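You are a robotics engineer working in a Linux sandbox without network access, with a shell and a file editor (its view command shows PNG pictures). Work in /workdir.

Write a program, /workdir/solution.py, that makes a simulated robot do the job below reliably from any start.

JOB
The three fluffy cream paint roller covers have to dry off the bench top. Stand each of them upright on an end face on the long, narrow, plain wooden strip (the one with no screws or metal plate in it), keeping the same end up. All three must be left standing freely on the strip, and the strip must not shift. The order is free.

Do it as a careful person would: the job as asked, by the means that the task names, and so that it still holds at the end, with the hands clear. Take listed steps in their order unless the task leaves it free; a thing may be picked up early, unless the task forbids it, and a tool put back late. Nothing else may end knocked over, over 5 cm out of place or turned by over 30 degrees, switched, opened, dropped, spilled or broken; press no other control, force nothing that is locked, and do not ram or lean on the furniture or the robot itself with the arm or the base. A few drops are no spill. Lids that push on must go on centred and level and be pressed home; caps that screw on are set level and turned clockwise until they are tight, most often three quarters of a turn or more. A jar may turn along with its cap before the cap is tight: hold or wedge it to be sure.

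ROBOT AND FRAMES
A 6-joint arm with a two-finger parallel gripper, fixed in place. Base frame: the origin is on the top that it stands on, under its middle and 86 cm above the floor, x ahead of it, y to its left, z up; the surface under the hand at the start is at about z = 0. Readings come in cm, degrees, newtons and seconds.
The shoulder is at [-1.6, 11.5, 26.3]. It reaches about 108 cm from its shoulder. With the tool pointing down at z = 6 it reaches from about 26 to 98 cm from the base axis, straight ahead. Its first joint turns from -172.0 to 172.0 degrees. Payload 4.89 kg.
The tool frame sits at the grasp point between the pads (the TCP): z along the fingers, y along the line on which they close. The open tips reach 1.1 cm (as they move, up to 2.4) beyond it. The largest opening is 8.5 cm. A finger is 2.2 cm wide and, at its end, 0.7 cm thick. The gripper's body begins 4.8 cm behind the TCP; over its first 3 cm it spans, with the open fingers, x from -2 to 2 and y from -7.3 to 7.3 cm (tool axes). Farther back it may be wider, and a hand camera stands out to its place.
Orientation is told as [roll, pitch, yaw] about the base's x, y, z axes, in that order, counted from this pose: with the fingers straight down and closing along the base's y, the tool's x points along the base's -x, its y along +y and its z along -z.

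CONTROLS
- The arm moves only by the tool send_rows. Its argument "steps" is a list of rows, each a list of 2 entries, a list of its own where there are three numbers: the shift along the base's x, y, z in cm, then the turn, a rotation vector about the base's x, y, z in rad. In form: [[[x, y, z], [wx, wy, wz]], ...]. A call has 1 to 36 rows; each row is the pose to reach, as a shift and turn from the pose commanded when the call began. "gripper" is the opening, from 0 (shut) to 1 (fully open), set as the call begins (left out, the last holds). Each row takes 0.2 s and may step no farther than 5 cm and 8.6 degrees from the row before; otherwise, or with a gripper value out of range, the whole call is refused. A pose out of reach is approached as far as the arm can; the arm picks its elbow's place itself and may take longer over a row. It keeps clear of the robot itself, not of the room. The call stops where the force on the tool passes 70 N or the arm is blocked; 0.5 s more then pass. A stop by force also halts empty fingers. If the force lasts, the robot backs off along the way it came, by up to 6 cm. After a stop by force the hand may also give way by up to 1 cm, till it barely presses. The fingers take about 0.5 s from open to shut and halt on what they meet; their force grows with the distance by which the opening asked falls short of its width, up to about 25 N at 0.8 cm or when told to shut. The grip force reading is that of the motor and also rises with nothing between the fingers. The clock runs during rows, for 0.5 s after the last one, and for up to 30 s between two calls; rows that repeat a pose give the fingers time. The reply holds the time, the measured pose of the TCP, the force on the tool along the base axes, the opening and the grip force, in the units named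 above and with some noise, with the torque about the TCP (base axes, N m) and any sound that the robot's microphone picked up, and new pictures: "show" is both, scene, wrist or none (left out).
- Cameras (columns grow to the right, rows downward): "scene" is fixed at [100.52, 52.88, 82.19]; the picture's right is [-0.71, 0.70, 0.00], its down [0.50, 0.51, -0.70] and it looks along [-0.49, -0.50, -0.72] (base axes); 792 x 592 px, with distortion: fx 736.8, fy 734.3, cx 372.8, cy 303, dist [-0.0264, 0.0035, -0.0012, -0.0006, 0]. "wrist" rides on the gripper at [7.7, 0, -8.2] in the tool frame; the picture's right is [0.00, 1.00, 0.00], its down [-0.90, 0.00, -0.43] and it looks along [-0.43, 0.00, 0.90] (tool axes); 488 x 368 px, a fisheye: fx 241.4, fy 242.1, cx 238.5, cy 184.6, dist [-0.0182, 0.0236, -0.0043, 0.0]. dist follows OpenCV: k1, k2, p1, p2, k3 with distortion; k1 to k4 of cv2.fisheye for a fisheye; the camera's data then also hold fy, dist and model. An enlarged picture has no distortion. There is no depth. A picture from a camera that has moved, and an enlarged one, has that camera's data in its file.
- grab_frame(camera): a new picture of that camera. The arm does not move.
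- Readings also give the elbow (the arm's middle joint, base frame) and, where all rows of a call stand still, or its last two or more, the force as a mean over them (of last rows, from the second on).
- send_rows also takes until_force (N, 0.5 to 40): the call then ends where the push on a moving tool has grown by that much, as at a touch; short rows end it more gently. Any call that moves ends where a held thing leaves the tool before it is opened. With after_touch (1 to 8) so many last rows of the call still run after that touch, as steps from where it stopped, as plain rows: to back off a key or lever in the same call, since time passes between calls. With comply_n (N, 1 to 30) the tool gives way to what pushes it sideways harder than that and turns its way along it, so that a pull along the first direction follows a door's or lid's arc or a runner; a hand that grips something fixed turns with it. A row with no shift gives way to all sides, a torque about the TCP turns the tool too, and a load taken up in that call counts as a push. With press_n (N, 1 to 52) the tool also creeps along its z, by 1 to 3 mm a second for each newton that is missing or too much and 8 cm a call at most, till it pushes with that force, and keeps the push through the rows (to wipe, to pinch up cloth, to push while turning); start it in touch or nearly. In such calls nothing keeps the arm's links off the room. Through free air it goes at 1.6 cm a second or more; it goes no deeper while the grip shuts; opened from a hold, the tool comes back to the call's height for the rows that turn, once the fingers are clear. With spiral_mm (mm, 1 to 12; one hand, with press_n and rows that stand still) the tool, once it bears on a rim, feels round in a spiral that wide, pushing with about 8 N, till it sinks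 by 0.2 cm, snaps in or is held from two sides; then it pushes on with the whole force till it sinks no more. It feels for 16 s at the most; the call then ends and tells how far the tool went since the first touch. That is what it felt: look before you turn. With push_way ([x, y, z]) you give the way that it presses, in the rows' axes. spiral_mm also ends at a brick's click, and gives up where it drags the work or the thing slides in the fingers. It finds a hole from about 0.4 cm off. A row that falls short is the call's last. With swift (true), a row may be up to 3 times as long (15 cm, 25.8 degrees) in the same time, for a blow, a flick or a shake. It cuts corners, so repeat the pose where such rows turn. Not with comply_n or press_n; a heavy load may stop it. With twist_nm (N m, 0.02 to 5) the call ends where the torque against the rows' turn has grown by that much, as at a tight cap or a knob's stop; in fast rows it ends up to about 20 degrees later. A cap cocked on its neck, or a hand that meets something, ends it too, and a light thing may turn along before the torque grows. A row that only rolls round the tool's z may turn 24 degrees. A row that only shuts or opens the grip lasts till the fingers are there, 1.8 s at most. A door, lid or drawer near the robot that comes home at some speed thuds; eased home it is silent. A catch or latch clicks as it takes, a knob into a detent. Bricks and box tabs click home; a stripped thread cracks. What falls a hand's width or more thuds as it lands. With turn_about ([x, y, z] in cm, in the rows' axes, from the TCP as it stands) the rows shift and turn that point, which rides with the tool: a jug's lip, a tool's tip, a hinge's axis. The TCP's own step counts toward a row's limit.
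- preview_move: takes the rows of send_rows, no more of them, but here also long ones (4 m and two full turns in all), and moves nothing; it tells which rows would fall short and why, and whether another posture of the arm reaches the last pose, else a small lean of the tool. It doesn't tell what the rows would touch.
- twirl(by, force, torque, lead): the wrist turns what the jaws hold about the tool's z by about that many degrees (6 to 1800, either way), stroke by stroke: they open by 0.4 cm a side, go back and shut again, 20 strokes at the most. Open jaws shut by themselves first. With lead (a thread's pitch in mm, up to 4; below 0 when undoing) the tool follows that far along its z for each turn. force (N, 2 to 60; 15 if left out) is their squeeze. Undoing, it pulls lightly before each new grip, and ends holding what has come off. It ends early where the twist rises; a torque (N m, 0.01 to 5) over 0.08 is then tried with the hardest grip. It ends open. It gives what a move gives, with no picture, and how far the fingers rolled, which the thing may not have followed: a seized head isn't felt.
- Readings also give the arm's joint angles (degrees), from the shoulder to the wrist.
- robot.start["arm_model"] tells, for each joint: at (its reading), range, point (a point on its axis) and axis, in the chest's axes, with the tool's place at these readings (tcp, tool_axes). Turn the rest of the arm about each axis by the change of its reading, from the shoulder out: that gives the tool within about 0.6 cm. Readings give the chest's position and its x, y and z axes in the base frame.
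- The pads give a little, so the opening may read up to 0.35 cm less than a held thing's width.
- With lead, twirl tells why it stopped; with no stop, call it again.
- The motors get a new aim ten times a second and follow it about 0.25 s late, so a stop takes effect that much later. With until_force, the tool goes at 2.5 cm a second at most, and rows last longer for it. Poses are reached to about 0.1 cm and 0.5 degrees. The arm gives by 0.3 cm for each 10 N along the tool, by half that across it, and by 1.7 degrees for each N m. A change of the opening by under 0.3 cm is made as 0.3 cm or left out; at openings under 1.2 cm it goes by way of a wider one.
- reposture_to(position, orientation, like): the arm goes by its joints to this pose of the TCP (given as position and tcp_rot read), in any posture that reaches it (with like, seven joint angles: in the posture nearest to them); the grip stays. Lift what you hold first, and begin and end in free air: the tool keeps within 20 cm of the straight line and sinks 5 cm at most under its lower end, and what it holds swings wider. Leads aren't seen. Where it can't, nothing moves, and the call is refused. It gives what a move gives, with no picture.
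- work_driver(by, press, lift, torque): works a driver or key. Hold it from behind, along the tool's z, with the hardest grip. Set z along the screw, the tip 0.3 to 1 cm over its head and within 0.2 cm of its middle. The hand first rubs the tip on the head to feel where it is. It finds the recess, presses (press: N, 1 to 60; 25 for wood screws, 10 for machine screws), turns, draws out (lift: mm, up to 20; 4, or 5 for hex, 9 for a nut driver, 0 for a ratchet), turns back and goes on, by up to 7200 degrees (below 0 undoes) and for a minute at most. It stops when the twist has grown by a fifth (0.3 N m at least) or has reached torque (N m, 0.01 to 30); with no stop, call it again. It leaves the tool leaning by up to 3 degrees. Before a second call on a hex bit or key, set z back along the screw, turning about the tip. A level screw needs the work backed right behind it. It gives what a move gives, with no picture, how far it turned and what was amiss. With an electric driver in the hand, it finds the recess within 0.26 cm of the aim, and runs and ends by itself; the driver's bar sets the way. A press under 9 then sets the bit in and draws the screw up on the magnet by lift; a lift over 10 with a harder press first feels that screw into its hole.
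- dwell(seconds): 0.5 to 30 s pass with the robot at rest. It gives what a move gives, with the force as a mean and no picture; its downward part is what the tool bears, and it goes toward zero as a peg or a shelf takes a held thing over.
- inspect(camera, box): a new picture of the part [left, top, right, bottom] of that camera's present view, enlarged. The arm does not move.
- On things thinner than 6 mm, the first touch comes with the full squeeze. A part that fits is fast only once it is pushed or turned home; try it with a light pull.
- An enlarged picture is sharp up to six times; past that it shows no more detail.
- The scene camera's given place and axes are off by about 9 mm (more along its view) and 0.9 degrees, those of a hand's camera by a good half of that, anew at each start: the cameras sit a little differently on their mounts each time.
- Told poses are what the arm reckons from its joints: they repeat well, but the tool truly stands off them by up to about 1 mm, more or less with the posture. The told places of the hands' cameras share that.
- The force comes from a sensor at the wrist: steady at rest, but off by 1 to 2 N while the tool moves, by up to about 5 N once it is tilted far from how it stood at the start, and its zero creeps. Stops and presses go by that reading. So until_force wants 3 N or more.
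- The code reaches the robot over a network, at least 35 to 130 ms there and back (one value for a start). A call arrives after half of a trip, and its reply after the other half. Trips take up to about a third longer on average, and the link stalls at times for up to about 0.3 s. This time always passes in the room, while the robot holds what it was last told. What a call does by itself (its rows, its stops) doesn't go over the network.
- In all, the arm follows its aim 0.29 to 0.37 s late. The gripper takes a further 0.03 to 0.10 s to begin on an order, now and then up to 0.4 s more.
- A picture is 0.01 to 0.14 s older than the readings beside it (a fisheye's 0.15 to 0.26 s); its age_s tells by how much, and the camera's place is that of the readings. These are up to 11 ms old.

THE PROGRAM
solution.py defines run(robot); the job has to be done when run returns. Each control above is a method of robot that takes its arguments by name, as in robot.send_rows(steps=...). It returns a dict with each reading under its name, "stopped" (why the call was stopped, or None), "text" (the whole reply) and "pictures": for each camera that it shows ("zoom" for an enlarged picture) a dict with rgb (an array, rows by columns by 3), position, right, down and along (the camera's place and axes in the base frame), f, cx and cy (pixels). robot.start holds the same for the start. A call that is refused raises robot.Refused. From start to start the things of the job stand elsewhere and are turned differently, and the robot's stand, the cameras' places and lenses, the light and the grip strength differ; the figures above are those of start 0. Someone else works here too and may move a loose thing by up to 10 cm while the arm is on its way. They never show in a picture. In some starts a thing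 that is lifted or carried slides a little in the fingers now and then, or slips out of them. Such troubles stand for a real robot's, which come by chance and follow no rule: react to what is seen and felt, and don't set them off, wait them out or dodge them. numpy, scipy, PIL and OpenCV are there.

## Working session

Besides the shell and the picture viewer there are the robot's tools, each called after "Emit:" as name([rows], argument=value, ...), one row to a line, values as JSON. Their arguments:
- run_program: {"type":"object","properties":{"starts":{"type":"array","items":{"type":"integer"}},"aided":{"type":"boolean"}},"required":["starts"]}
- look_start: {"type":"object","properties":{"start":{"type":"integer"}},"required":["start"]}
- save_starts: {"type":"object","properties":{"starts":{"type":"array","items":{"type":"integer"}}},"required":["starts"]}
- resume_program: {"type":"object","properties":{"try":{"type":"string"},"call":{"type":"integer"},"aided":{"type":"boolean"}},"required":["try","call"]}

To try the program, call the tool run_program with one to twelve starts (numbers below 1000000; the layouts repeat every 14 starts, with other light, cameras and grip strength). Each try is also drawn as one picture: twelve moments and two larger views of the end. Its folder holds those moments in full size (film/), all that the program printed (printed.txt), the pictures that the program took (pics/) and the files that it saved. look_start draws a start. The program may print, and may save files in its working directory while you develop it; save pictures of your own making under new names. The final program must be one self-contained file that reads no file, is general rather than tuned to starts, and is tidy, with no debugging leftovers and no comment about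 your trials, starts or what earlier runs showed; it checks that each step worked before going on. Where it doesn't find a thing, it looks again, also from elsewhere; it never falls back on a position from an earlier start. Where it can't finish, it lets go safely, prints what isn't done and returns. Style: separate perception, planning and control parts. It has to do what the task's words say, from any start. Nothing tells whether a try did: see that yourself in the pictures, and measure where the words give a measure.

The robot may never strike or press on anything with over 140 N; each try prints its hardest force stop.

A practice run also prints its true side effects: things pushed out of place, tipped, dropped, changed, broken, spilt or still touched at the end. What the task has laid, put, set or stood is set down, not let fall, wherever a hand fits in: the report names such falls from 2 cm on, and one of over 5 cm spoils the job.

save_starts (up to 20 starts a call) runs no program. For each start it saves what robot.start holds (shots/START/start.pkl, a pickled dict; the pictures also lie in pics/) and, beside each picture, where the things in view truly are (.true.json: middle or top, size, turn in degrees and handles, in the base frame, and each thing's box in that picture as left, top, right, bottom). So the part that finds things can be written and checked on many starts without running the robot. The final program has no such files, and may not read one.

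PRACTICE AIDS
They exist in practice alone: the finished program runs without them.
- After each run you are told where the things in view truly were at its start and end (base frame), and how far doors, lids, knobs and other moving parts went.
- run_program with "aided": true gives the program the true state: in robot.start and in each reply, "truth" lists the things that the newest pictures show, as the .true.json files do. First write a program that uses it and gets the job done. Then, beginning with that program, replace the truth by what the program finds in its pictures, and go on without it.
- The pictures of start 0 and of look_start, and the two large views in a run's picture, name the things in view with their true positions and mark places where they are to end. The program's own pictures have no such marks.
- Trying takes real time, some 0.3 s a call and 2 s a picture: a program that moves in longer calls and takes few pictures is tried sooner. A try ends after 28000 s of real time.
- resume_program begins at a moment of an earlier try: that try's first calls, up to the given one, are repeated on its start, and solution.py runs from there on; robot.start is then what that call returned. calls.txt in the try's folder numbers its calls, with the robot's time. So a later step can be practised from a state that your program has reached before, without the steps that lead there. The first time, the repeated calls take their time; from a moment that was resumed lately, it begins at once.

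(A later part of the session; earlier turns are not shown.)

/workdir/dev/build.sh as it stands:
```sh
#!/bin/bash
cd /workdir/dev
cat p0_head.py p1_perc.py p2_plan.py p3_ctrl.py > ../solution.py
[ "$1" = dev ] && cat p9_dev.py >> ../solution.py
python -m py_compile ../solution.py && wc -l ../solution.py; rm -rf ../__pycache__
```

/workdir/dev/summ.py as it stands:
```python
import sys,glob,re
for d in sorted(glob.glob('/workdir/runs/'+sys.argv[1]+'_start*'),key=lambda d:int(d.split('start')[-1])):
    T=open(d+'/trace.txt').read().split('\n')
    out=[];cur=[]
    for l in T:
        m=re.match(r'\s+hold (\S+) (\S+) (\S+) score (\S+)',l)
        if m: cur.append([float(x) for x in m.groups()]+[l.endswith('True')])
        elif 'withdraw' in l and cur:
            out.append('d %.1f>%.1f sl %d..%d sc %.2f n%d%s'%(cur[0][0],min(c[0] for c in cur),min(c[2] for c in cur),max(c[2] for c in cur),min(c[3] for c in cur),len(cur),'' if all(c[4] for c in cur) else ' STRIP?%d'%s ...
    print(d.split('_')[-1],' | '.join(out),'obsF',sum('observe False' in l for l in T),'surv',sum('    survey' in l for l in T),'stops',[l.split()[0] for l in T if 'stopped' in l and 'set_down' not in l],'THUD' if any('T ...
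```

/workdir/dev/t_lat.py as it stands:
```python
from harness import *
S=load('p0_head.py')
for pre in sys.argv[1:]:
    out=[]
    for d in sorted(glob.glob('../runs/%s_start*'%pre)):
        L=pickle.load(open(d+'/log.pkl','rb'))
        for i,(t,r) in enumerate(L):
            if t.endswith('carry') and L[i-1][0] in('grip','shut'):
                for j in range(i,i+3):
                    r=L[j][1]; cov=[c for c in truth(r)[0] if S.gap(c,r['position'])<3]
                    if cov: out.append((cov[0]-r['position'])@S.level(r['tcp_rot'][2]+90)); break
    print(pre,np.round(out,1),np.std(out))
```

Emit:
run_program(starts=[5,8,9,44,1009,1010,1011,1006,60,61,62,63], aided=true)

```text
start 5: the program ran to its end; ended at 163 s after 58 calls; force stops 0; side effects: none; picture: runs/019_start5/film.png
truly, at the start (base frame, cm): roller cover middle [107.5, -0.9, 11.5], turned 80.0 degrees; filler strip middle [61.1, -8.7, 1.0], turned -178.0 degrees; roller cover middle [82.9, 3.4, 11.5], turned 93.0 degrees; roller cover middle [39.1, 3.8, 11.5], turned -14.0 degrees
truly, at the end (base frame, cm): roller cover middle [84.4, -7.8, 13.5], turned 83.0 degrees; filler strip middle [61.1, -8.7, 1.0], turned -178.0 degrees; roller cover middle [67.2, -8.6, 13.5], turned 138.0 degrees; roller cover middle [39.2, -9.4, 13.5], turned -18.0 degrees; wall cleat third screw middle [69.2, -27.0, 5.4], slid to 0.0 (shut 0.0, open 1.6); wall cleat second screw middle [78.2, -27.0, 5.4], slid to 0.0 (shut 0.0, open 1.6); wall cleat first screw middle [87.2, -27.0, 5.4], slid to 0.0 (shut 0.0, open 1.6); wall cleat middle [78.2, -27.0, 1.9], turned 180.0 degrees
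truly, parts that move: wall cleat second screw slides from 0 (shut) to 16 (open) mm: 0 at the start, 0 to 0 on the way, 0 at the end; wall cleat third screw slides from 0 (shut) to 16 (open) mm: 0 at the start, 0 to 0 on the way, 0 at the end; wall cleat first screw slides from 0 (shut) to 16 (open) mm: 0 at the start, 0 to 0 on the way, 0 at the end; old blocking second screw slides from 0 (shut) to 16 (open) mm: 16.5 at the start, 16.5 to 16.5 on the way, 16.5 at the end; old blocking first screw slides from 0 (shut) to 16 (open) mm: 16.5 at the start, 16.5 to 16.5 on the way, 16.5 at the end
All covers stand on the strip.
calls 60 grips 3 surveys 1

start 8: the program ran to its end; ended at 192 s after 66 calls; force stops 0; side effects: none; picture: runs/019_start8/film.png
truly, at the start (base frame, cm): roller cover middle [53.4, -4.0, 11.5], turned 92.0 degrees; filler strip middle [60.0, 6.4, 1.0], turned 0.0 degrees; roller cover middle [69.8, -5.1, 11.5], turned -6.0 degrees; roller cover middle [110.6, -8.1, 11.5], turned -74.0 degrees; wall cleat second screw middle [56.0, 23.4, 5.4], slid to 0.0 (shut 0.0, open 1.6); wall cleat first screw middle [47.0, 23.4, 5.4], slid to 0.0 (shut 0.0, open 1.6); wall cleat third screw middle [65.0, 23.4, 5.4], slid to 0.0 (shut 0.0, open 1.6); wall cleat middle [56.0, 23.4, 1.9], turned 0.0 degrees; old blocking second screw middle [32.0, 21.4, 3.9], slid to 1.65 (shut 0.0, open 1.6); screw gun direction switch middle [64.4, 55.1, 17.6], slid to -0.4 (shut -0.4, open 0.4); screw gun middle [64.1, 55.3, 14.7], turned 80.0 degrees; pilot drill direction switch middle [46.4, 57.1, 17.6], slid to -0.4 (shut -0.4, open 0.4); pilot drill middle [46.1, 57.3, 14.7], turned 75.0 degrees; old blocking middle [27.0,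 21.4, 1.9], turned 0.0 degrees; drawer front middle [83.0, 21.4, 1.0], turned 0.0 degrees; old blocking first screw middle [22.0, 21.4, 3.9], slid to 1.65 (shut 0.0, open 1.6)
truly, at the end (base frame, cm): roller cover middle [54.0, 6.5, 13.5], turned 99.0 degrees; filler strip middle [60.0, 6.4, 1.0], turned 0.0 degrees; roller cover middle [69.9, 6.4, 13.5], turned -4.0 degrees; roller cover middle [83.5, 6.4, 13.5], turned -63.0 degrees; wall cleat third screw middle [65.0, 23.4, 5.4], slid to 0.0 (shut 0.0, open 1.6)
truly, parts that move: wall cleat second screw slides from 0 (shut) to 16 (open) mm: 0 at the start, 0 to 0 on the way, 0 at the end; wall cleat first screw slides from 0 (shut) to 16 (open) mm: 0 at the start, 0 to 0 on the way, 0 at the end; wall cleat third screw slides from 0 (shut) to 16 (open) mm: 0 at the start, 0 to 0 on the way, 0 at the end; old blocking second screw slides from 0 (shut) to 16 (open) mm: 16.5 at the start, 16.5 to 16.5 on the way, 16.5 at the end; screw gun direction switch slides from -4 (shut) to 4 (open) mm: -4 at the start, -4 to -4 on the way, -4 at the end; pilot drill direction switch slides from -4 (shut) to 4 (open) mm: -4 at the start, -4 to -4 on the way, -4 at the end; old blocking first screw slides from 0 (shut) to 16 (open) mm: 16.5 at the start, 16.5 to 16.5 on the way, 16.5 at the end; laser level switch turns from -25 (shut) to 25 (open) degrees: -25 at the start, -25 to -25 on the way, -25 at the end
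All covers stand on the strip.
calls 68 grips 4 surveys 1

start 9: the program ran to its end; ended at 170 s after 61 calls; force stops 0; side effects: none; picture: runs/019_start9/film.png
truly, at the start (base frame, cm): roller cover middle [110.1, 0.3, 11.5], turned -67.0 degrees; filler strip middle [80.0, -13.1, 1.0], turned 180.0 degrees; roller cover middle [79.8, 6.1, 11.5], turned 58.0 degrees; roller cover middle [37.0, 10.0, 11.5], turned -106.0 degrees
truly, at the end (base frame, cm): roller cover middle [104.0, -13.4, 13.5], turned -81.0 degrees; filler strip middle [80.0, -13.1, 1.0], turned 180.0 degrees; roller cover middle [79.5, -13.3, 13.5], turned 53.0 degrees; roller cover middle [55.9, -13.3, 13.5], turned -124.0 degrees; wall cleat second screw middle [84.0, -30.1, 5.4], slid to 0.0 (shut 0.0, open 1.6); wall cleat third screw middle [75.0, -30.1, 5.4], slid to 0.0 (shut 0.0, open 1.6); wall cleat first screw middle [93.0, -30.1, 5.4], slid to 0.0 (shut 0.0, open 1.6); wall cleat middle [84.0, -30.1, 1.9], turned 180.0 degrees; screw gun middle [75.9, -55.4, 14.7], turned -100.0 degrees
truly, parts that move: wall cleat second screw slides from 0 (shut) to 16 (open) mm: 0 at the start, 0 to 0 on the way, 0 at the end; wall cleat third screw slides from 0 (shut) to 16 (open) mm: 0 at the start, 0 to 0 on the way, 0 at the end; wall cleat first screw slides from 0 (shut) to 16 (open) mm: 0 at the start, 0 to 0 on the way, 0 at the end; old blocking second screw slides from 0 (shut) to 16 (open) mm: 16.5 at the start, 16.5 to 16.5 on the way, 16.5 at the end; old blocking first screw slides from 0 (shut) to 16 (open) mm: 16.5 at the start, 16.5 to 16.5 on the way, 16.5 at the end; moisture meter measure button slides from 0 (shut) to 4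 (open) mm: -0 at the start, -0 to -0 on the way, -0 at the end; screw gun direction switch slides from -4 (shut) to 4 (open) mm: -4 at the start, -4 to -4 on the way, -4 at the end; laser level switch turns from -25 (shut) to 25 (open) degrees: -25 at the start, -25 to -25 on the way, -25 at the end
All covers stand on the strip.
calls 63 grips 3 surveys 1

start 44: the program ran to its end; ended at 159 s after 57 calls; force stops 0; side effects: none; picture: runs/019_start44/film.png
truly, at the start (base frame, cm): roller cover middle [50.3, -6.9, 11.5], turned -23.0 degrees; filler strip middle [57.8, 9.2, 1.0], turned 2.0 degrees; roller cover middle [76.7, -7.3, 11.5], turned -169.0 degrees; roller cover middle [92.2, -8.2, 11.5], turned 45.0 degrees
truly, at the end (base frame, cm): roller cover middle [49.8, 9.0, 13.5], turned -12.0 degrees; filler strip middle [57.8, 9.2, 1.0], turned 2.0 degrees; roller cover middle [69.5, 9.6, 13.5], turned -161.0 degrees; roller cover middle [81.3, 9.9, 13.5], turned 84.0 degrees; wall cleat third screw middle [64.8, 27.0, 5.4], slid to 0.0 (shut 0.0, open 1.6)
truly, parts that move: wall cleat third screw slides from 0 (shut) to 16 (open) mm: 0 at the start, 0 to 0 on the way, 0 at the end; wall cleat second screw slides from 0 (shut) to 16 (open) mm: 0 at the start, 0 to 0 on the way, 0 at the end; wall cleat first screw slides from 0 (shut) to 16 (open) mm: 0 at the start, 0 to 0 on the way, 0 at the end; laser level switch turns from -25 (shut) to 25 (open) degrees: -25 at the start, -25 to -25 on the way, -25 at the end; old blocking second screw slides from 0 (shut) to 16 (open) mm: 16.5 at the start, 16.5 to 16.5 on the way, 16.5 at the end; old blocking first screw slides from 0 (shut) to 16 (open) mm: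 16.5 at the start, 16.5 to 16.5 on the way, 16.5 at the end
All covers stand on the strip.
calls 59 grips 3 surveys 1

start 1009: the program ran to its end; ended at 148 s after 55 calls; force stops 0; side effects: none; picture: runs/019_start1009/film.png
truly, at the start (base frame, cm): roller cover middle [44.1, -7.8, 11.5], turned -12.0 degrees; filler strip middle [56.1, 4.8, 1.0], turned 175.0 degrees; roller cover middle [66.7, -6.4, 11.5], turned 177.0 degrees; roller cover middle [99.9, 3.9, 11.5], turned -93.0 degrees
truly, at the end (base frame, cm): roller cover middle [46.0, 5.8, 13.5], turned -5.0 degrees; filler strip middle [56.1, 4.8, 1.0], turned 175.0 degrees; roller cover middle [68.0, 3.5, 13.5], turned 177.0 degrees; roller cover middle [79.4, 2.7, 13.5], turned -104.0 degrees; wall cleat third screw middle [65.0, 22.3, 5.4], slid to 0.0 (shut 0.0, open 1.6); wall cleat second screw middle [56.0, 22.3, 5.4], slid to 0.0 (shut 0.0, open 1.6)
truly, parts that move: wall cleat third screw slides from 0 (shut) to 16 (open) mm: 0 at the start, 0 to 0 on the way, 0 at the end; wall cleat second screw slides from 0 (shut) to 16 (open) mm: 0 at the start, 0 to 0 on the way, 0 at the end; wall cleat first screw slides from 0 (shut) to 16 (open) mm: 0 at the start, 0 to 0 on the way, 0 at the end; old blocking second screw slides from 0 (shut) to 16 (open) mm: 16.5 at the start, 16.5 to 16.5 on the way, 16.5 at the end; old blocking first screw slides from 0 (shut) to 16 (open) mm: 16.5 at the start, 16.5 to 16.5 on the way, 16.5 at the end
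All covers stand on the strip.
calls 57 grips 3 surveys 1

start 1010: the program ran to its end; ended at 159 s after 58 calls; force stops 0; side effects: none; picture: runs/019_start1010/film.png
truly, at the start (base frame, cm): roller cover middle [50.3, -6.9, 11.5], turned -23.0 degrees; filler strip middle [57.8, 9.2, 1.0], turned 2.0 degrees; roller cover middle [76.7, -7.3, 11.5], turned -169.0 degrees; roller cover middle [92.2, -8.2, 11.5], turned 45.0 degrees; wall cleat second screw middle [55.8, 27.0, 5.4], slid to 0.0 (shut 0.0, open 1.6); wall cleat first screw middle [46.8, 27.0, 5.4], slid to 0.0 (shut 0.0, open 1.6); wall cleat third screw middle [64.8, 27.0, 5.4], slid to 0.0 (shut 0.0, open 1.6); wall cleat middle [55.8, 27.0, 1.9], turned 0.0 degrees
truly, at the end (base frame, cm): roller cover middle [49.6, 9.0, 13.5], turned -14.0 degrees; filler strip middle [57.8, 9.2, 1.0], turned 2.0 degrees; roller cover middle [69.6, 9.6, 13.5], turned -161.0 degrees; roller cover middle [81.5, 10.0, 13.5], turned 83.0 degrees; wall cleat third screw middle [64.8, 27.0, 5.4], slid to 0.0 (shut 0.0, open 1.6)
truly, parts that move: wall cleat second screw slides from 0 (shut) to 16 (open) mm: 0 at the start, 0 to 0 on the way, 0 at the end; wall cleat first screw slides from 0 (shut) to 16 (open) mm: 0 at the start, 0 to 0 on the way, 0 at the end; wall cleat third screw slides from 0 (shut) to 16 (open) mm: 0 at the start, 0 to 0 on the way, 0 at the end; old blocking second screw slides from 0 (shut) to 16 (open) mm: 16.5 at the start, 16.5 to 16.5 on the way, 16.5 at the end; old blocking first screw slides from 0 (shut) to 16 (open) mm: 16.5 at the start, 16.5 to 16.5 on the way, 16.5 at the end
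All covers stand on the strip.
calls 60 grips 3 surveys 1

start 1011: the program ran to its end; ended at 162 s after 56 calls; force stops 0; side effects: none; picture: runs/019_start1011/film.png
truly, at the start (base frame, cm): roller cover middle [104.5, -8.4, 11.5], turned -13.0 degrees; filler strip middle [65.4, -10.0, 1.0], turned 180.0 degrees; roller cover middle [50.3, 6.9, 11.5], turned 173.0 degrees; roller cover middle [31.8, 6.7, 11.5], turned 26.0 degrees
truly, at the end (base frame, cm): roller cover middle [88.8, -9.9, 13.5], turned -8.0 degrees; filler strip middle [65.4, -10.0, 1.0], turned 180.0 degrees; roller cover middle [53.2, -9.8, 13.5], turned 162.0 degrees; roller cover middle [41.3, -10.0, 13.5], turned 10.0 degrees; wall cleat first screw middle [78.4, -27.0, 5.4], slid to 0.0 (shut 0.0, open 1.6); wall cleat second screw middle [69.4, -27.0, 5.4], slid to 0.0 (shut 0.0, open 1.6); wall cleat third screw middle [60.4, -27.0, 5.4], slid to 0.0 (shut 0.0, open 1.6); wall cleat middle [69.4, -27.0, 1.9], turned 180.0 degrees; old blocking second screw middle [93.4, -25.0, 3.9], slid to 1.65 (shut 0.0, open 1.6); old blocking middle [98.4, -25.0, 1.9], turned 180.0 degrees
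truly, parts that move: wall cleat first screw slides from 0 (shut) to 16 (open) mm: 0 at the start, 0 to 0 on the way, 0 at the end; wall cleat second screw slides from 0 (shut) to 16 (open) mm: 0 at the start, 0 to 0 on the way, 0 at the end; old blocking second screw slides from 0 (shut) to 16 (open) mm: 16.5 at the start, 16.5 to 16.5 on the way, 16.5 at the end; wall cleat third screw slides from 0 (shut) to 16 (open) mm: 0 at the start, 0 to 0 on the way, 0 at the end; old blocking first screw slides from 0 (shut) to 16 (open) mm: 16.5 at the start, 16.5 to 16.5 on the way, 16.5 at the end; moisture meter measure button slides from 0 (shut) to 4 (open) mm: -0 at the start, -0 to -0 on the way, -0 at the end
All covers stand on the strip.
calls 58 grips 3 surveys 1

start 1006: the program ran to its end; ended at 173 s after 59 calls; force stops 0; side effects: none; picture: runs/019_start1006/film.png
truly, at the start (base frame, cm): 
truly, at the end (base frame, cm): roller cover middle [95.8, -10.2, 13.5], turned -48.0 degrees; filler strip middle [71.9, -9.8, 1.0], turned 179.0 degrees; roller cover middle [83.7, -10.0, 13.5], turned -72.0 degrees; roller cover middle [47.7, -9.3, 13.5], turned 89.0 degrees; wall cleat middle [70.5, -27.0, 1.9], turned 180.0 degrees; old blocking middle [99.5, -25.0, 1.9], turned 180.0 degrees
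truly, parts that move: wall cleat third screw slides from 0 (shut) to 16 (open) mm: 0 at the start, 0 to 0 on the way, 0 at the end; wall cleat second screw slides from 0 (shut) to 16 (open) mm: 0 at the start, 0 to 0 on the way, 0 at the end; old blocking first screw slides from 0 (shut) to 16 (open) mm: 16.5 at the start, 16.5 to 16.5 on the way, 16.5 at the end; old blocking second screw slides from 0 (shut) to 16 (open) mm: 16.5 at the start, 16.5 to 16.5 on the way, 16.5 at the end; wall cleat first screw slides from 0 (shut) to 16 (open) mm: 0 at the start, 0 to 0 on the way, 0 at the end; laser level switch turns from -25 (shut) to 25 (open) degrees: -25 at the start, -25 to -25 on the way, -25 at the end
All covers stand on the strip.
calls 61 grips 3 surveys 1

start 60: the program ran to its end; ended at 187 s after 63 calls; force stops 0; side effects: none; picture: runs/019_start60/film.png
truly, at the start (base frame, cm): roller cover middle [37.0, -8.8, 11.5], turned 89.0 degrees; filler strip middle [52.0, 10.0, 1.0], turned 0.0 degrees; roller cover middle [56.8, -2.1, 11.5], turned -76.0 degrees; roller cover middle [76.5, -8.6, 11.5], turned 82.0 degrees
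truly, at the end (base frame, cm): roller cover middle [36.1, 10.1, 13.5], turned 105.0 degrees; filler strip middle [52.0, 10.0, 1.0], turned 0.0 degrees; roller cover middle [55.7, 10.0, 13.5], turned -74.0 degrees; roller cover middle [76.0, 10.0, 13.5], turned 90.0 degrees; wall cleat third screw middle [57.0, 27.0, 5.4], slid to 0.0 (shut 0.0, open 1.6)
truly, parts that move: wall cleat third screw slides from 0 (shut) to 16 (open) mm: 0 at the start, 0 to 0 on the way, 0 at the end; wall cleat second screw slides from 0 (shut) to 16 (open) mm: 0 at the start, 0 to 0 on the way, 0 at the end; wall cleat first screw slides from 0 (shut) to 16 (open) mm: 0 at the start, 0 to 0 on the way, 0 at the end; old blocking second screw slides from 0 (shut) to 16 (open) mm: 16.5 at the start, 16.5 to 16.5 on the way, 16.5 at the end; old blocking first screw slides from 0 (shut) to 16 (open) mm: 16.5 at the start, 16.5 to 16.5 on the way, 16.5 at the end
All covers stand on the strip.
calls 65 grips 3 surveys 1

start 61: the program ran to its end; ended at 171 s after 58 calls; force stops 0; side effects: none; picture: runs/019_start61/film.png
truly, at the start (base frame, cm): roller cover middle [107.5, -0.9, 11.5], turned 80.0 degrees; filler strip middle [61.1, -8.7, 1.0], turned -178.0 degrees; roller cover middle [82.9, 3.4, 11.5], turned 93.0 degrees; roller cover middle [39.1, 3.8, 11.5], turned -14.0 degrees
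truly, at the end (base frame, cm): roller cover middle [85.0, -7.9, 13.5], turned 83.0 degrees; filler strip middle [61.1, -8.7, 1.0], turned -178.0 degrees; roller cover middle [69.0, -8.4, 13.5], turned 138.0 degrees; roller cover middle [39.0, -9.2, 13.5], turned -22.0 degrees; wall cleat second screw middle [78.2, -27.0, 5.4], slid to 0.0 (shut 0.0, open 1.6); wall cleat first screw middle [87.2, -27.0, 5.4], slid to 0.0 (shut 0.0, open 1.6); wall cleat middle [78.2, -27.0, 1.9], turned 180.0 degrees
truly, parts that move: wall cleat third screw slides from 0 (shut) to 16 (open) mm: 0 at the start, 0 to 0 on the way, 0 at the end; wall cleat second screw slides from 0 (shut) to 16 (open) mm: 0 at the start, 0 to 0 on the way, 0 at the end; wall cleat first screw slides from 0 (shut) to 16 (open) mm: 0 at the start, 0 to 0 on the way, 0 at the end; old blocking second screw slides from 0 (shut) to 16 (open) mm: 16.5 at the start, 16.5 to 16.5 on the way, 16.5 at the end; old blocking first screw slides from 0 (shut) to 16 (open) mm: 16.5 at the start, 16.5 to 16.5 on the way, 16.5 at the end
All covers stand on the strip.
calls 60 grips 3 surveys 1

start 62: the program ran to its end; ended at 149 s after 53 calls; force stops 0; side effects: none; picture: runs/019_start62/film.png
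truly, at the start (base frame, cm): roller cover middle [71.0, -73.7, 11.5], turned 123.0 degrees; filler strip middle [39.6, -53.7, 1.0], turned 135.0 degrees; roller cover middle [61.9, -51.8, 11.5], turned 49.0 degrees; roller cover middle [41.1, -41.4, 11.5], turned -13.0 degrees; wall cleat third screw middle [24.0, -62.2, 5.4], slid to 0.0 (shut 0.0, open 1.6); wall cleat second screw middle [30.4, -68.6, 5.4], slid to 0.0 (shut 0.0, open 1.6); drawer front middle [12.7, -48.1, 1.0], turned 135.0 degrees; wall cleat middle [30.4, -68.6, 1.9], turned 135.0 degrees
truly, at the end (base frame, cm): roller cover middle [56.4, -70.4, 13.5], turned 126.0 degrees; filler strip middle [39.6, -53.7, 1.0], turned 135.0 degrees; roller cover middle [47.8, -61.9, 13.5], turned 45.0 degrees; roller cover middle [33.7, -48.1, 13.5], turned -8.0 degrees; wall cleat first screw middle [36.8, -75.0, 5.4], slid to 0.0 (shut 0.0, open 1.6); wall cleat second screw middle [30.4, -68.6, 5.4], slid to 0.0 (shut 0.0, open 1.6); wall cleat third screw middle [24.0, -62.2, 5.4], slid to 0.0 (shut 0.0, open 1.6); wall cleat middle [30.4, -68.6, 1.9], turned 135.0 degrees; old blocking second screw middle [48.8, -84.1, 3.9], slid to 1.65 (shut 0.0, open 1.6); old blocking middle [52.3, -87.7, 1.9], turned 135.0 degrees
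truly, parts that move: wall cleat third screw slides from 0 (shut) to 16 (open) mm: 0 at the start, 0 to 0 on the way, 0 at the end; wall cleat second screw slides from 0 (shut) to 16 (open) mm: 0 at the start, 0 to 0 on the way, 0 at the end; wall cleat first screw slides from 0 (shut) to 16 (open) mm: 0 at the start, 0 to 0 on the way, 0 at the end; old blocking second screw slides from 0 (shut) to 16 (open) mm: 16.5 at the start, 16.5 to 16.5 on the way, 16.5 at the end; old blocking first screw slides from 0 (shut) to 16 (open) mm: 16.5 at the start, 16.5 to 16.5 on the way, 16.5 at the end; moisture meter measure button slides from 0 (shut) to 4 (open) mm: -0 at the start, -0 to -0 on the way, -0 at the end
All covers stand on the strip.
calls 55 grips 3 surveys 1

start 63: the program ran to its end; ended at 159 s after 56 calls; force stops 0; side effects: none; picture: runs/019_start63/film.png
truly, at the start (base frame, cm): roller cover middle [64.4, -4.6, 11.5], turned -33.0 degrees; filler strip middle [60.0, 5.9, 1.0], turned 0.0 degrees; roller cover middle [54.1, -4.6, 11.5], turned -144.0 degrees; roller cover middle [108.5, -5.8, 11.5], turned -73.0 degrees; wall cleat second screw middle [56.0, 22.9, 5.4], slid to 0.0 (shut 0.0, open 1.6); wall cleat third screw middle [65.0, 22.9, 5.4], slid to 0.0 (shut 0.0, open 1.6); wall cleat first screw middle [47.0, 22.9, 5.4], slid to 0.0 (shut 0.0, open 1.6); wall cleat middle [56.0, 22.9, 1.9], turned 0.0 degrees; screw gun direction switch middle [64.4, 55.1, 17.6], slid to -0.4 (shut -0.4, open 0.4); screw gun middle [64.1, 55.3, 14.7], turned 80.0 degrees; old blocking second screw middle [32.0, 20.9, 3.9], slid to 1.65 (shut 0.0, open 1.6); pilot drill direction switch middle [46.4, 57.1, 17.6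], slid to -0.4 (shut -0.4, open 0.4); pilot drill middle [46.1, 57.3, 14.7], turned 75.0 degrees; pilot drill trigger middle [46.8, 59.9, 16.1], slid to -0.0 (shut 0.0, open 0.8); drawer front middle [83.0, 20.9, 1.0], turned 0.0 degrees; screw gun battery middle [64.0, 55.0, 2.8], turned 80.0 degrees
truly, at the end (base frame, cm): roller cover middle [65.7, 5.7, 13.5], turned -29.0 degrees; filler strip middle [60.0, 5.9, 1.0], turned 0.0 degrees; roller cover middle [53.8, 5.9, 13.5], turned -137.0 degrees; roller cover middle [83.9, 6.0, 13.5], turned -70.0 degrees; wall cleat third screw middle [65.0, 22.9, 5.4], slid to 0.0 (shut 0.0, open 1.6)
truly, parts that move: wall cleat second screw slides from 0 (shut) to 16 (open) mm: 0 at the start, 0 to 0 on the way, 0 at the end; wall cleat third screw slides from 0 (shut) to 16 (open) mm: 0 at the start, 0 to 0 on the way, 0 at the end; wall cleat first screw slides from 0 (shut) to 16 (open) mm: 0 at the start, 0 to 0 on the way, 0 at the end; screw gun direction switch slides from -4 (shut) to 4 (open) mm: -4 at the start, -4 to -4 on the way, -4 at the end; old blocking second screw slides from 0 (shut) to 16 (open) mm: 16.5 at the start, 16.5 to 16.5 on the way, 16.5 at the end; pilot drill direction switch slides from -4 (shut) to 4 (open) mm: -4 at the start, -4 to -4 on the way, -4 at the end; pilot drill trigger slides from 0 (shut) to 8 (open) mm: -0 at the start, -0 to -0 on the way, -0 at the end; screw gun chuck turns from 0 (shut) to 360 (open) degrees: 0 at the start, 0 to 0 on the way, 0 at the end
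All covers stand on the strip.
calls 58 grips 3 surveys 1
```

```bash
cd /workdir/dev && python summ.py 019 | cut -c1-230; python t_lat.py 019; grep -n "roller\|hold\|observe\|survey" ../runs/019_start60/trace.txt | cut -c1-160 | head -5; sed -n 1,200p ../runs/019_start8/trace.txt | cut -c1-210 | head -70
```

```text
start5 d 2.8>2.8 sl 32..34 sc 1.24 n13 | d 2.8>2.8 sl -1..0 sc 1.27 n10 | d 2.9>2.9 sl -1..0 sc 1.25 n9 obsF 0 surv 1 stops []  
start8 d 2.9>-0.4 sl 42..45 sc 0.95 n8 | d 2.7>2.6 sl 13..15 sc 1.34 n9 | d 2.7>2.4 sl -1..0 sc 1.31 n8 | d 2.9>2.3 sl -1..0 sc 1.17 n8 obsF 0 surv 1 stops []  
start9 d 2.9>2.9 sl 43..45 sc 1.26 n10 | d 2.8>2.6 sl -1..0 sc 1.25 n11 | d 2.8>2.8 sl -1..0 sc 1.35 n14 obsF 0 surv 1 stops []  
start44 d 2.9>2.9 sl 13..14 sc 1.43 n11 | d 2.8>2.6 sl -1..0 sc 1.32 n11 | d 2.8>2.8 sl 0..0 sc 1.34 n9 obsF 0 surv 1 stops []  
start60 d 3.3>2.8 sl -1..0 sc 1.32 n10 | d 3.2>2.8 sl -2..0 sc 1.23 n9 | d 2.9>2.9 sl -1..0 sc 1.15 n10 obsF 0 surv 1 stops []  
start61 d 2.8>2.8 sl 34..35 sc 1.50 n13 | d 2.8>2.8 sl 0..0 sc 1.17 n10 | d 2.9>2.6 sl 0..0 sc 1.29 n9 obsF 0 surv 1 stops []  
start62 d 3.0>2.8 sl 23..24 sc 1.27 n9 | d 3.0>3.0 sl -2..-1 sc 1.02 n11 | d 2.9>2.9 sl 0..0 sc 1.10 n7 obsF 0 surv 1 stops []  
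start63 d 2.9>2.7 sl 39..42 sc 1.34 n14 | d 2.9>2.8 sl 0..0 sc 1.38 n8 | d 2.8>2.4 sl -1..1 sc 1.23 n8 obsF 0 surv 1 stops []  
start1006 d 2.9>2.9 sl 44..45 sc 1.25 n10 | d 2.6>2.6 sl -1..0 sc 1.28 n10 | d 2.9>2.7 sl 0..0 sc 1.43 n13 obsF 0 surv 1 stops []  
start1009 d 2.7>2.4 sl 13..16 sc 1.14 n12 | d 3.0>2.7 sl 0..0 sc 1.07 n8 | d 2.8>2.8 sl -1..0 sc 1.24 n9 obsF 0 surv 1 stops []  
start1010 d 3.2>3.2 sl 14..14 sc 1.36 n12 | d 3.0>3.0 sl -1..0 sc 1.09 n11 | d 2.9>2.9 sl 0..1 sc 1.30 n9 obsF 0 surv 1 stops []  
start1011 d 2.9>2.9 sl 24..25 sc 1.31 n9 | d 2.9>2.7 sl 0..0 sc 1.08 n10 | d 2.8>2.8 sl 0..0 sc 1.23 n11 obsF 0 surv 1 stops []  
019 [-0.1 -0.2 -0.1 -0.  -0.  -0.1 -0.   0.   0.1  0.   0.  -0.   0.1  0.  -0.1 -0.1 -0.  -0.   0.  -0.   0.1  0.1  0.1 -0.1 -0.  -0.1 -0.1  0.2 -0.1 -0.1  0.  -0.1 -0.1 -0. ] 0.07807598791766668
2:2 find_strip/survey  9.60 [66.02, -1.66, 39.97] [-0.2, 0.0, -90.0] 8.53 Fz -0.10   [(37.0,-8.8,11.5,0),(56.8,-2.1,11.5,0),(76.5,-8.6,11.5,0)]
3:3 find_strip/survey  14.40 [53.66, 5.87, 39.99] [0.1, -0.3, 0.2] 8.53 Fz -0.10   [(37.0,-8.8,11.5,0),(56.8,-2.1,11.5,0),(76.5,-8.6,11.5,0)]
4:4 find_strip/survey  19.10 [42.06, 13.74, 40.02] [0.1, 0.6, 89.9] 8.53 Fz 0.20   [(37.0,-8.8,11.5,0),(56.8,-2.1,11.5,0),(76.5,-8.6,11.5,0)]
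5:    survey True [52.1  10.06 -0.  ] [56.69 -2.2   0.  ] [77.03 -9.22  0.  ] [36.57 -9.45  0.  ]
7:    observe True True [56.93 -2.65  0.  ] [76.53 -8.58  0.  ] [36.57 -9.45  0.  ]
1   2.20 [55.13, 21.47, 40.05] [-0.1, 0.1, 0.2] 8.52 Fz 0.00   [(53.4,-4.0,11.5,0),(69.8,-5.1,11.5,0),(110.6,-8.1,11.5,0)]
2 find_strip/survey  9.90 [70.97, 0.74, 39.99] [0.1, 0.0, -89.9] 8.52 Fz -0.10   [(53.4,-4.0,11.5,0),(69.8,-5.1,11.5,0),(110.6,-8.1,11.5,0)]
3 find_strip/survey  14.50 [58.71, 8.46, 39.97] [0.1, -0.2, 0.0] 8.52 Fz 0.10   [(53.4,-4.0,11.5,0),(69.8,-5.1,11.5,0),(110.6,-8.1,11.5,0)]
4 find_strip/survey  19.40 [47.01, 16.28, 39.99] [0.0, 0.2, 90.1] 8.52 Fz 0.20   [(53.4,-4.0,11.5,0),(69.8,-5.1,11.5,0),(110.6,-8.1,11.5,0)]
    survey True [59.91  6.44  0.37] [53.4  -3.96  0.  ] [69.81 -5.03  0.  ] [110.71  -7.77   0.  ]
6 approach  28.60 [100.52, -7.01, 30.03] [0.0, -45.0, -4.4] 8.52 Fz -1.80   [(53.4,-4.0,11.5,0),(69.8,-5.1,11.5,0),(110.6,-8.1,11.5,0)]
    observe True True [53.4  -3.96  0.  ] [69.81 -5.03  0.  ] [110.73  -8.04   0.  ]
7 approach  32.70 [104.53, -7.59, 25.96] [0.0, -45.0, -4.4] 8.52 Fz -1.60   [(53.4,-4.0,11.5,0),(69.8,-5.1,11.5,0),(110.6,-8.1,11.5,0)]
    observe True True [53.4  -3.96  0.  ] [69.81 -5.03  0.  ] [110.74  -8.07   0.  ]
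8 approach  37.90 [110.73, -8.05, 19.76] [0.0, -45.0, -3.9] 8.52 Fz -1.70   [(53.4,-4.0,11.5,0),(69.8,-5.1,11.5,0),(110.6,-8.1,11.5,0)]
    observe True True [53.4  -3.96  0.  ] [69.81 -5.03  0.  ] [110.7   -8.04   0.  ]
9 shut  40.60 [110.76, -8.06, 20.15] [0.1, -44.8, -4.0] 2.96 Fz 2.60   [(53.4,-4.0,11.5,0),(69.8,-5.1,11.5,0),(110.9,-8.2,11.6,1)]
10 carry  42.90 [110.72, -8.09, 22.99] [0.0, -44.9, -3.9] 2.96 Fz -2.60   [(53.4,-4.0,11.5,0),(69.8,-5.1,11.5,0),(110.8,-8.2,14.4,1)]
    hold 2.85 -0.03 44 score 1.50 foot [111.    -8.11   2.84] stays True
11 carry  45.20 [108.37, -6.71, 23.37] [-0.2, -44.3, -3.7] 2.96 Fz -1.50   [(53.4,-4.0,11.5,0),(69.8,-5.1,11.5,0),(108.4,-6.8,14.7,2)]
    hold 2.85 -0.03 44 score 1.44 foot [108.44  -6.71   3.22] stays True
12 carry  47.50 [105.85, -5.26, 23.4] [0.0, -43.9, -3.4] 2.96 Fz -2.00   
    hold 2.85 -0.03 44 score 1.43 foot [105.78  -5.26   3.25] stays True
13 carry  49.80 [103.15, -3.85, 23.28] [0.0, -44.1, -2.4] 2.96 Fz -2.50   
    hold 2.85 0.17 45 score 1.46 foot [103.    -3.84   3.13] stays True
14 carry  52.10 [100.23, -2.39, 23.4] [0.4, -44.9, -2.7] 2.96 Fz -2.20   
    hold 2.85 -0.03 45 score 1.43 foot [100.16  -2.39   3.25] stays True
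15 carry  54.40 [97.55, -0.97, 23.31] [-0.2, -44.8, -1.7] 2.96 Fz -2.40   
    hold 2.85 -0.03 44 score 1.43 foot [97.8  -0.98  3.16] stays True
16 carry  57.40 [95.17, 0.48, 23.37] [0.2, -44.4, -1.5] 2.92 Fz -1.60   
    hold -0.40 -0.63 42 score 0.95 foot [95.52  0.47 -0.04] stays True
17 carry/set_down  60.60 [96.21, 0.44, 23.69] [-0.3, -42.2, -1.2] 2.92 Fz -2.30   
18 carry/set_down  62.30 [96.13, 0.46, 23.31] [-0.1, -41.8, -1.3] 2.92 Fz -0.90 stopped in row 5: the force on the tool changed by as much a  
    hold -0.40 -0.63 42 score 0.95 foot [95.41  0.48 -0.09] stays True
19 withdraw/open  64.20 [96.12, 0.47, 23.29] [-0.1, -41.8, -1.3] 8.52 Fz -1.60   
20 withdraw  68.00 [87.52, 0.66, 33.03] [-0.1, -41.8, -1.3] 8.52 Fz -1.70   [(53.4,-4.0,11.5,0),(69.8,-5.1,11.5,0),(95.4,0.4,11.5,0)]
    observe True True [53.4  -3.96  0.  ] [69.81 -5.03  0.  ] [95.32  0.36  0.  ]
21 approach  71.50 [92.57, 0.4, 29.99] [0.3, -15.0, 0.0] 8.52 Fz -0.60   
    observe True True [53.4  -3.96  0.  ] [69.81 -5.03  0.  ] [95.32  0.38  0.  ]
22 approach  75.00 [93.63, 0.37, 25.95] [0.3, -15.0, 0.0] 8.52 Fz -0.10   
    observe True True [53.4  -3.96  0.  ] [69.81 -5.03  0.  ] [95.33  0.38  0.  ]
23 approach  79.30 [95.33, 0.31, 19.84] [-0.2, -14.8, 0.2] 8.52 Fz 0.00   
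    observe True True [53.4  -3.96  0.  ] [69.81 -5.03  0.  ] [95.3   0.37  0.  ]
24 shut  81.90 [95.34, 0.35, 20.26] [-0.4, -15.0, 0.6] 3.04 Fz 7.60   
25 carry  84.20 [95.3, 0.39, 23.01] [0.1, -15.2, 0.5] 3.00 Fz -1.00   
    hold 2.74 -0.03 15 score 1.61 foot [95.34  0.39  2.75] stays True
26 carry  86.50 [93.03, 1.64, 23.44] [0.3, -14.8, 0.4] 3.00 Fz -0.80   
    hold 2.74 -0.03 15 score 1.57 foot [92.93  1.64  3.18] stays True
27 carry  88.60 [91.91, 2.23, 23.53] [-0.2, -15.1, 0.6] 3.00 Fz -0.60   
    hold 2.74 -0.03 15 score 1.48 foot [91.92  2.23  3.27] stays True
28 carry  90.50 [90.96, 2.74, 23.45] [0.1, -14.7, 0.5] 2.96 Fz -0.90   
    hold 2.59 -0.23 13 score 1.34 foot [91.34  2.74  3.04] stays True
29 carry  92.40 [90.42, 3.39, 23.59] [0.2, -13.3, 0.5] 2.96 Fz -0.70   
    hold 2.59 -0.23 13 score 1.37 foot [90.3   3.39  3.18] stays True
30 carry  94.70 [87.89, 4.66, 23.66] [-0.3, -13.1, 0.6] 2.96 Fz -0.80   
    hold 2.59 -0.23 13 score 1.36 foot [87.7   4.66  3.25] stays True
31 carry  97.00 [85.28, 6.1, 23.53] [-0.1, -12.6, 0.6] 2.96 Fz -0.70   
    hold 2.59 -0.23 14 score 1.36 foot [84.55  6.09  3.13] stays True
32 carry  99.20 [84.09, 6.61, 23.67] [0.2, -14.1, 0.1] 2.96 Fz -0.50   
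    hold 2.59 -0.23 13 score 1.34 foot [84.25  6.61  3.26] stays True
33 carry/set_down  100.70 [84.14, 6.6, 23.65] [0.2, -13.2, 0.1] 2.96 Fz -1.00   
34 carry/set_down  102.70 [84.18, 6.59, 22.76] [-0.3, -13.1, 0.3] 2.96 Fz 0.80 stopped in row 7: the force on the tool changed by as much a  
    hold 2.59 -0.23 13 score 1.36 foot [83.99  6.59  2.35] stays True
35 withdraw/open  104.60 [84.17, 6.58, 22.74] [0.0, -13.1, 0.6] 8.52 Fz 0.30   
36 withdraw  108.00 [81.76, 6.5, 33.04] [0.0, -13.1, 0.6] 8.52 Fz -0.80   [(53.4,-4.0,11.5,0),(69.8,-5.1,11.5,0),(83.5,6.5,13.5,0)]
    observe True True [53.4  -3.96  0.  ] [69.74 -5.15  0.  ] [83.42  6.46  2.  ]
37 approach  111.50 [69.75, -5.14, 29.95] [0.2, 0.2, -4.4] 8.52 Fz 0.40   [(53.4,-4.0,11.5,0),(69.8,-5.1,11.5,0),(83.5,6.5,13.5,0)]
    observe True True [53.32 -4.09  0.  ] [69.75 -5.07  0.  ] [83.49  6.59  2.  ]
38 approach  114.90 [69.77, -5.06, 25.99] [0.0, -0.3, -4.9] 8.52 Fz 0.30   [(53.4,-4.0,11.5,0),(69.8,-5.1,11.5,0),(83.5,6.5,13.5,0)]
    observe True True [53.31 -4.1   0.  ] [69.77 -5.09  0.  ] [83.48  6.58  2.  ]
39 approach  119.10 [69.74, -5.08, 19.83] [-0.3, 0.4, -4.9] 8.52 Fz 0.40   [(53.4,-4.0,11.5,0),(69.8,-5.1,11.5,0),(83.5,6.5,13.5,0)]
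    observe True True [53.3  -4.11  0.  ] [69.8  -5.09  0.  ] [83.49  6.62  2.  ]
40 shut  121.70 [69.83, -5.08, 20.27] [0.3, 0.1, -4.7] 3.00 Fz 8.80   [(53.4,-4.0,11.5,0),(69.9,-5.1,11.5,0),(83.5,6.5,13.5,0)]
41 carry  124.00 [69.67, -5.08, 23.04] [-0.2, 0.2, -4.7] 3.00 Fz 0.40   [(53.4,-4.0,11.5,0),(69.7,-5.2,14.3,0),(83.5,6.5,13.5,0)]
    hold 2.73 0.06 0 score 1.50 foot [69.66 -5.08  2.77] stays True
```

```bash
cd /workdir/dev && ./build.sh && cp ../solution.py final_v2.py && md5sum ../solution.py && grep -c "truth\|pickle\|development" ../solution.py; awk 'length>100' ../solution.py
```

```text
1131 ../solution.py
508e850db811a93f422c077f65922186  ../solution.py
0
```

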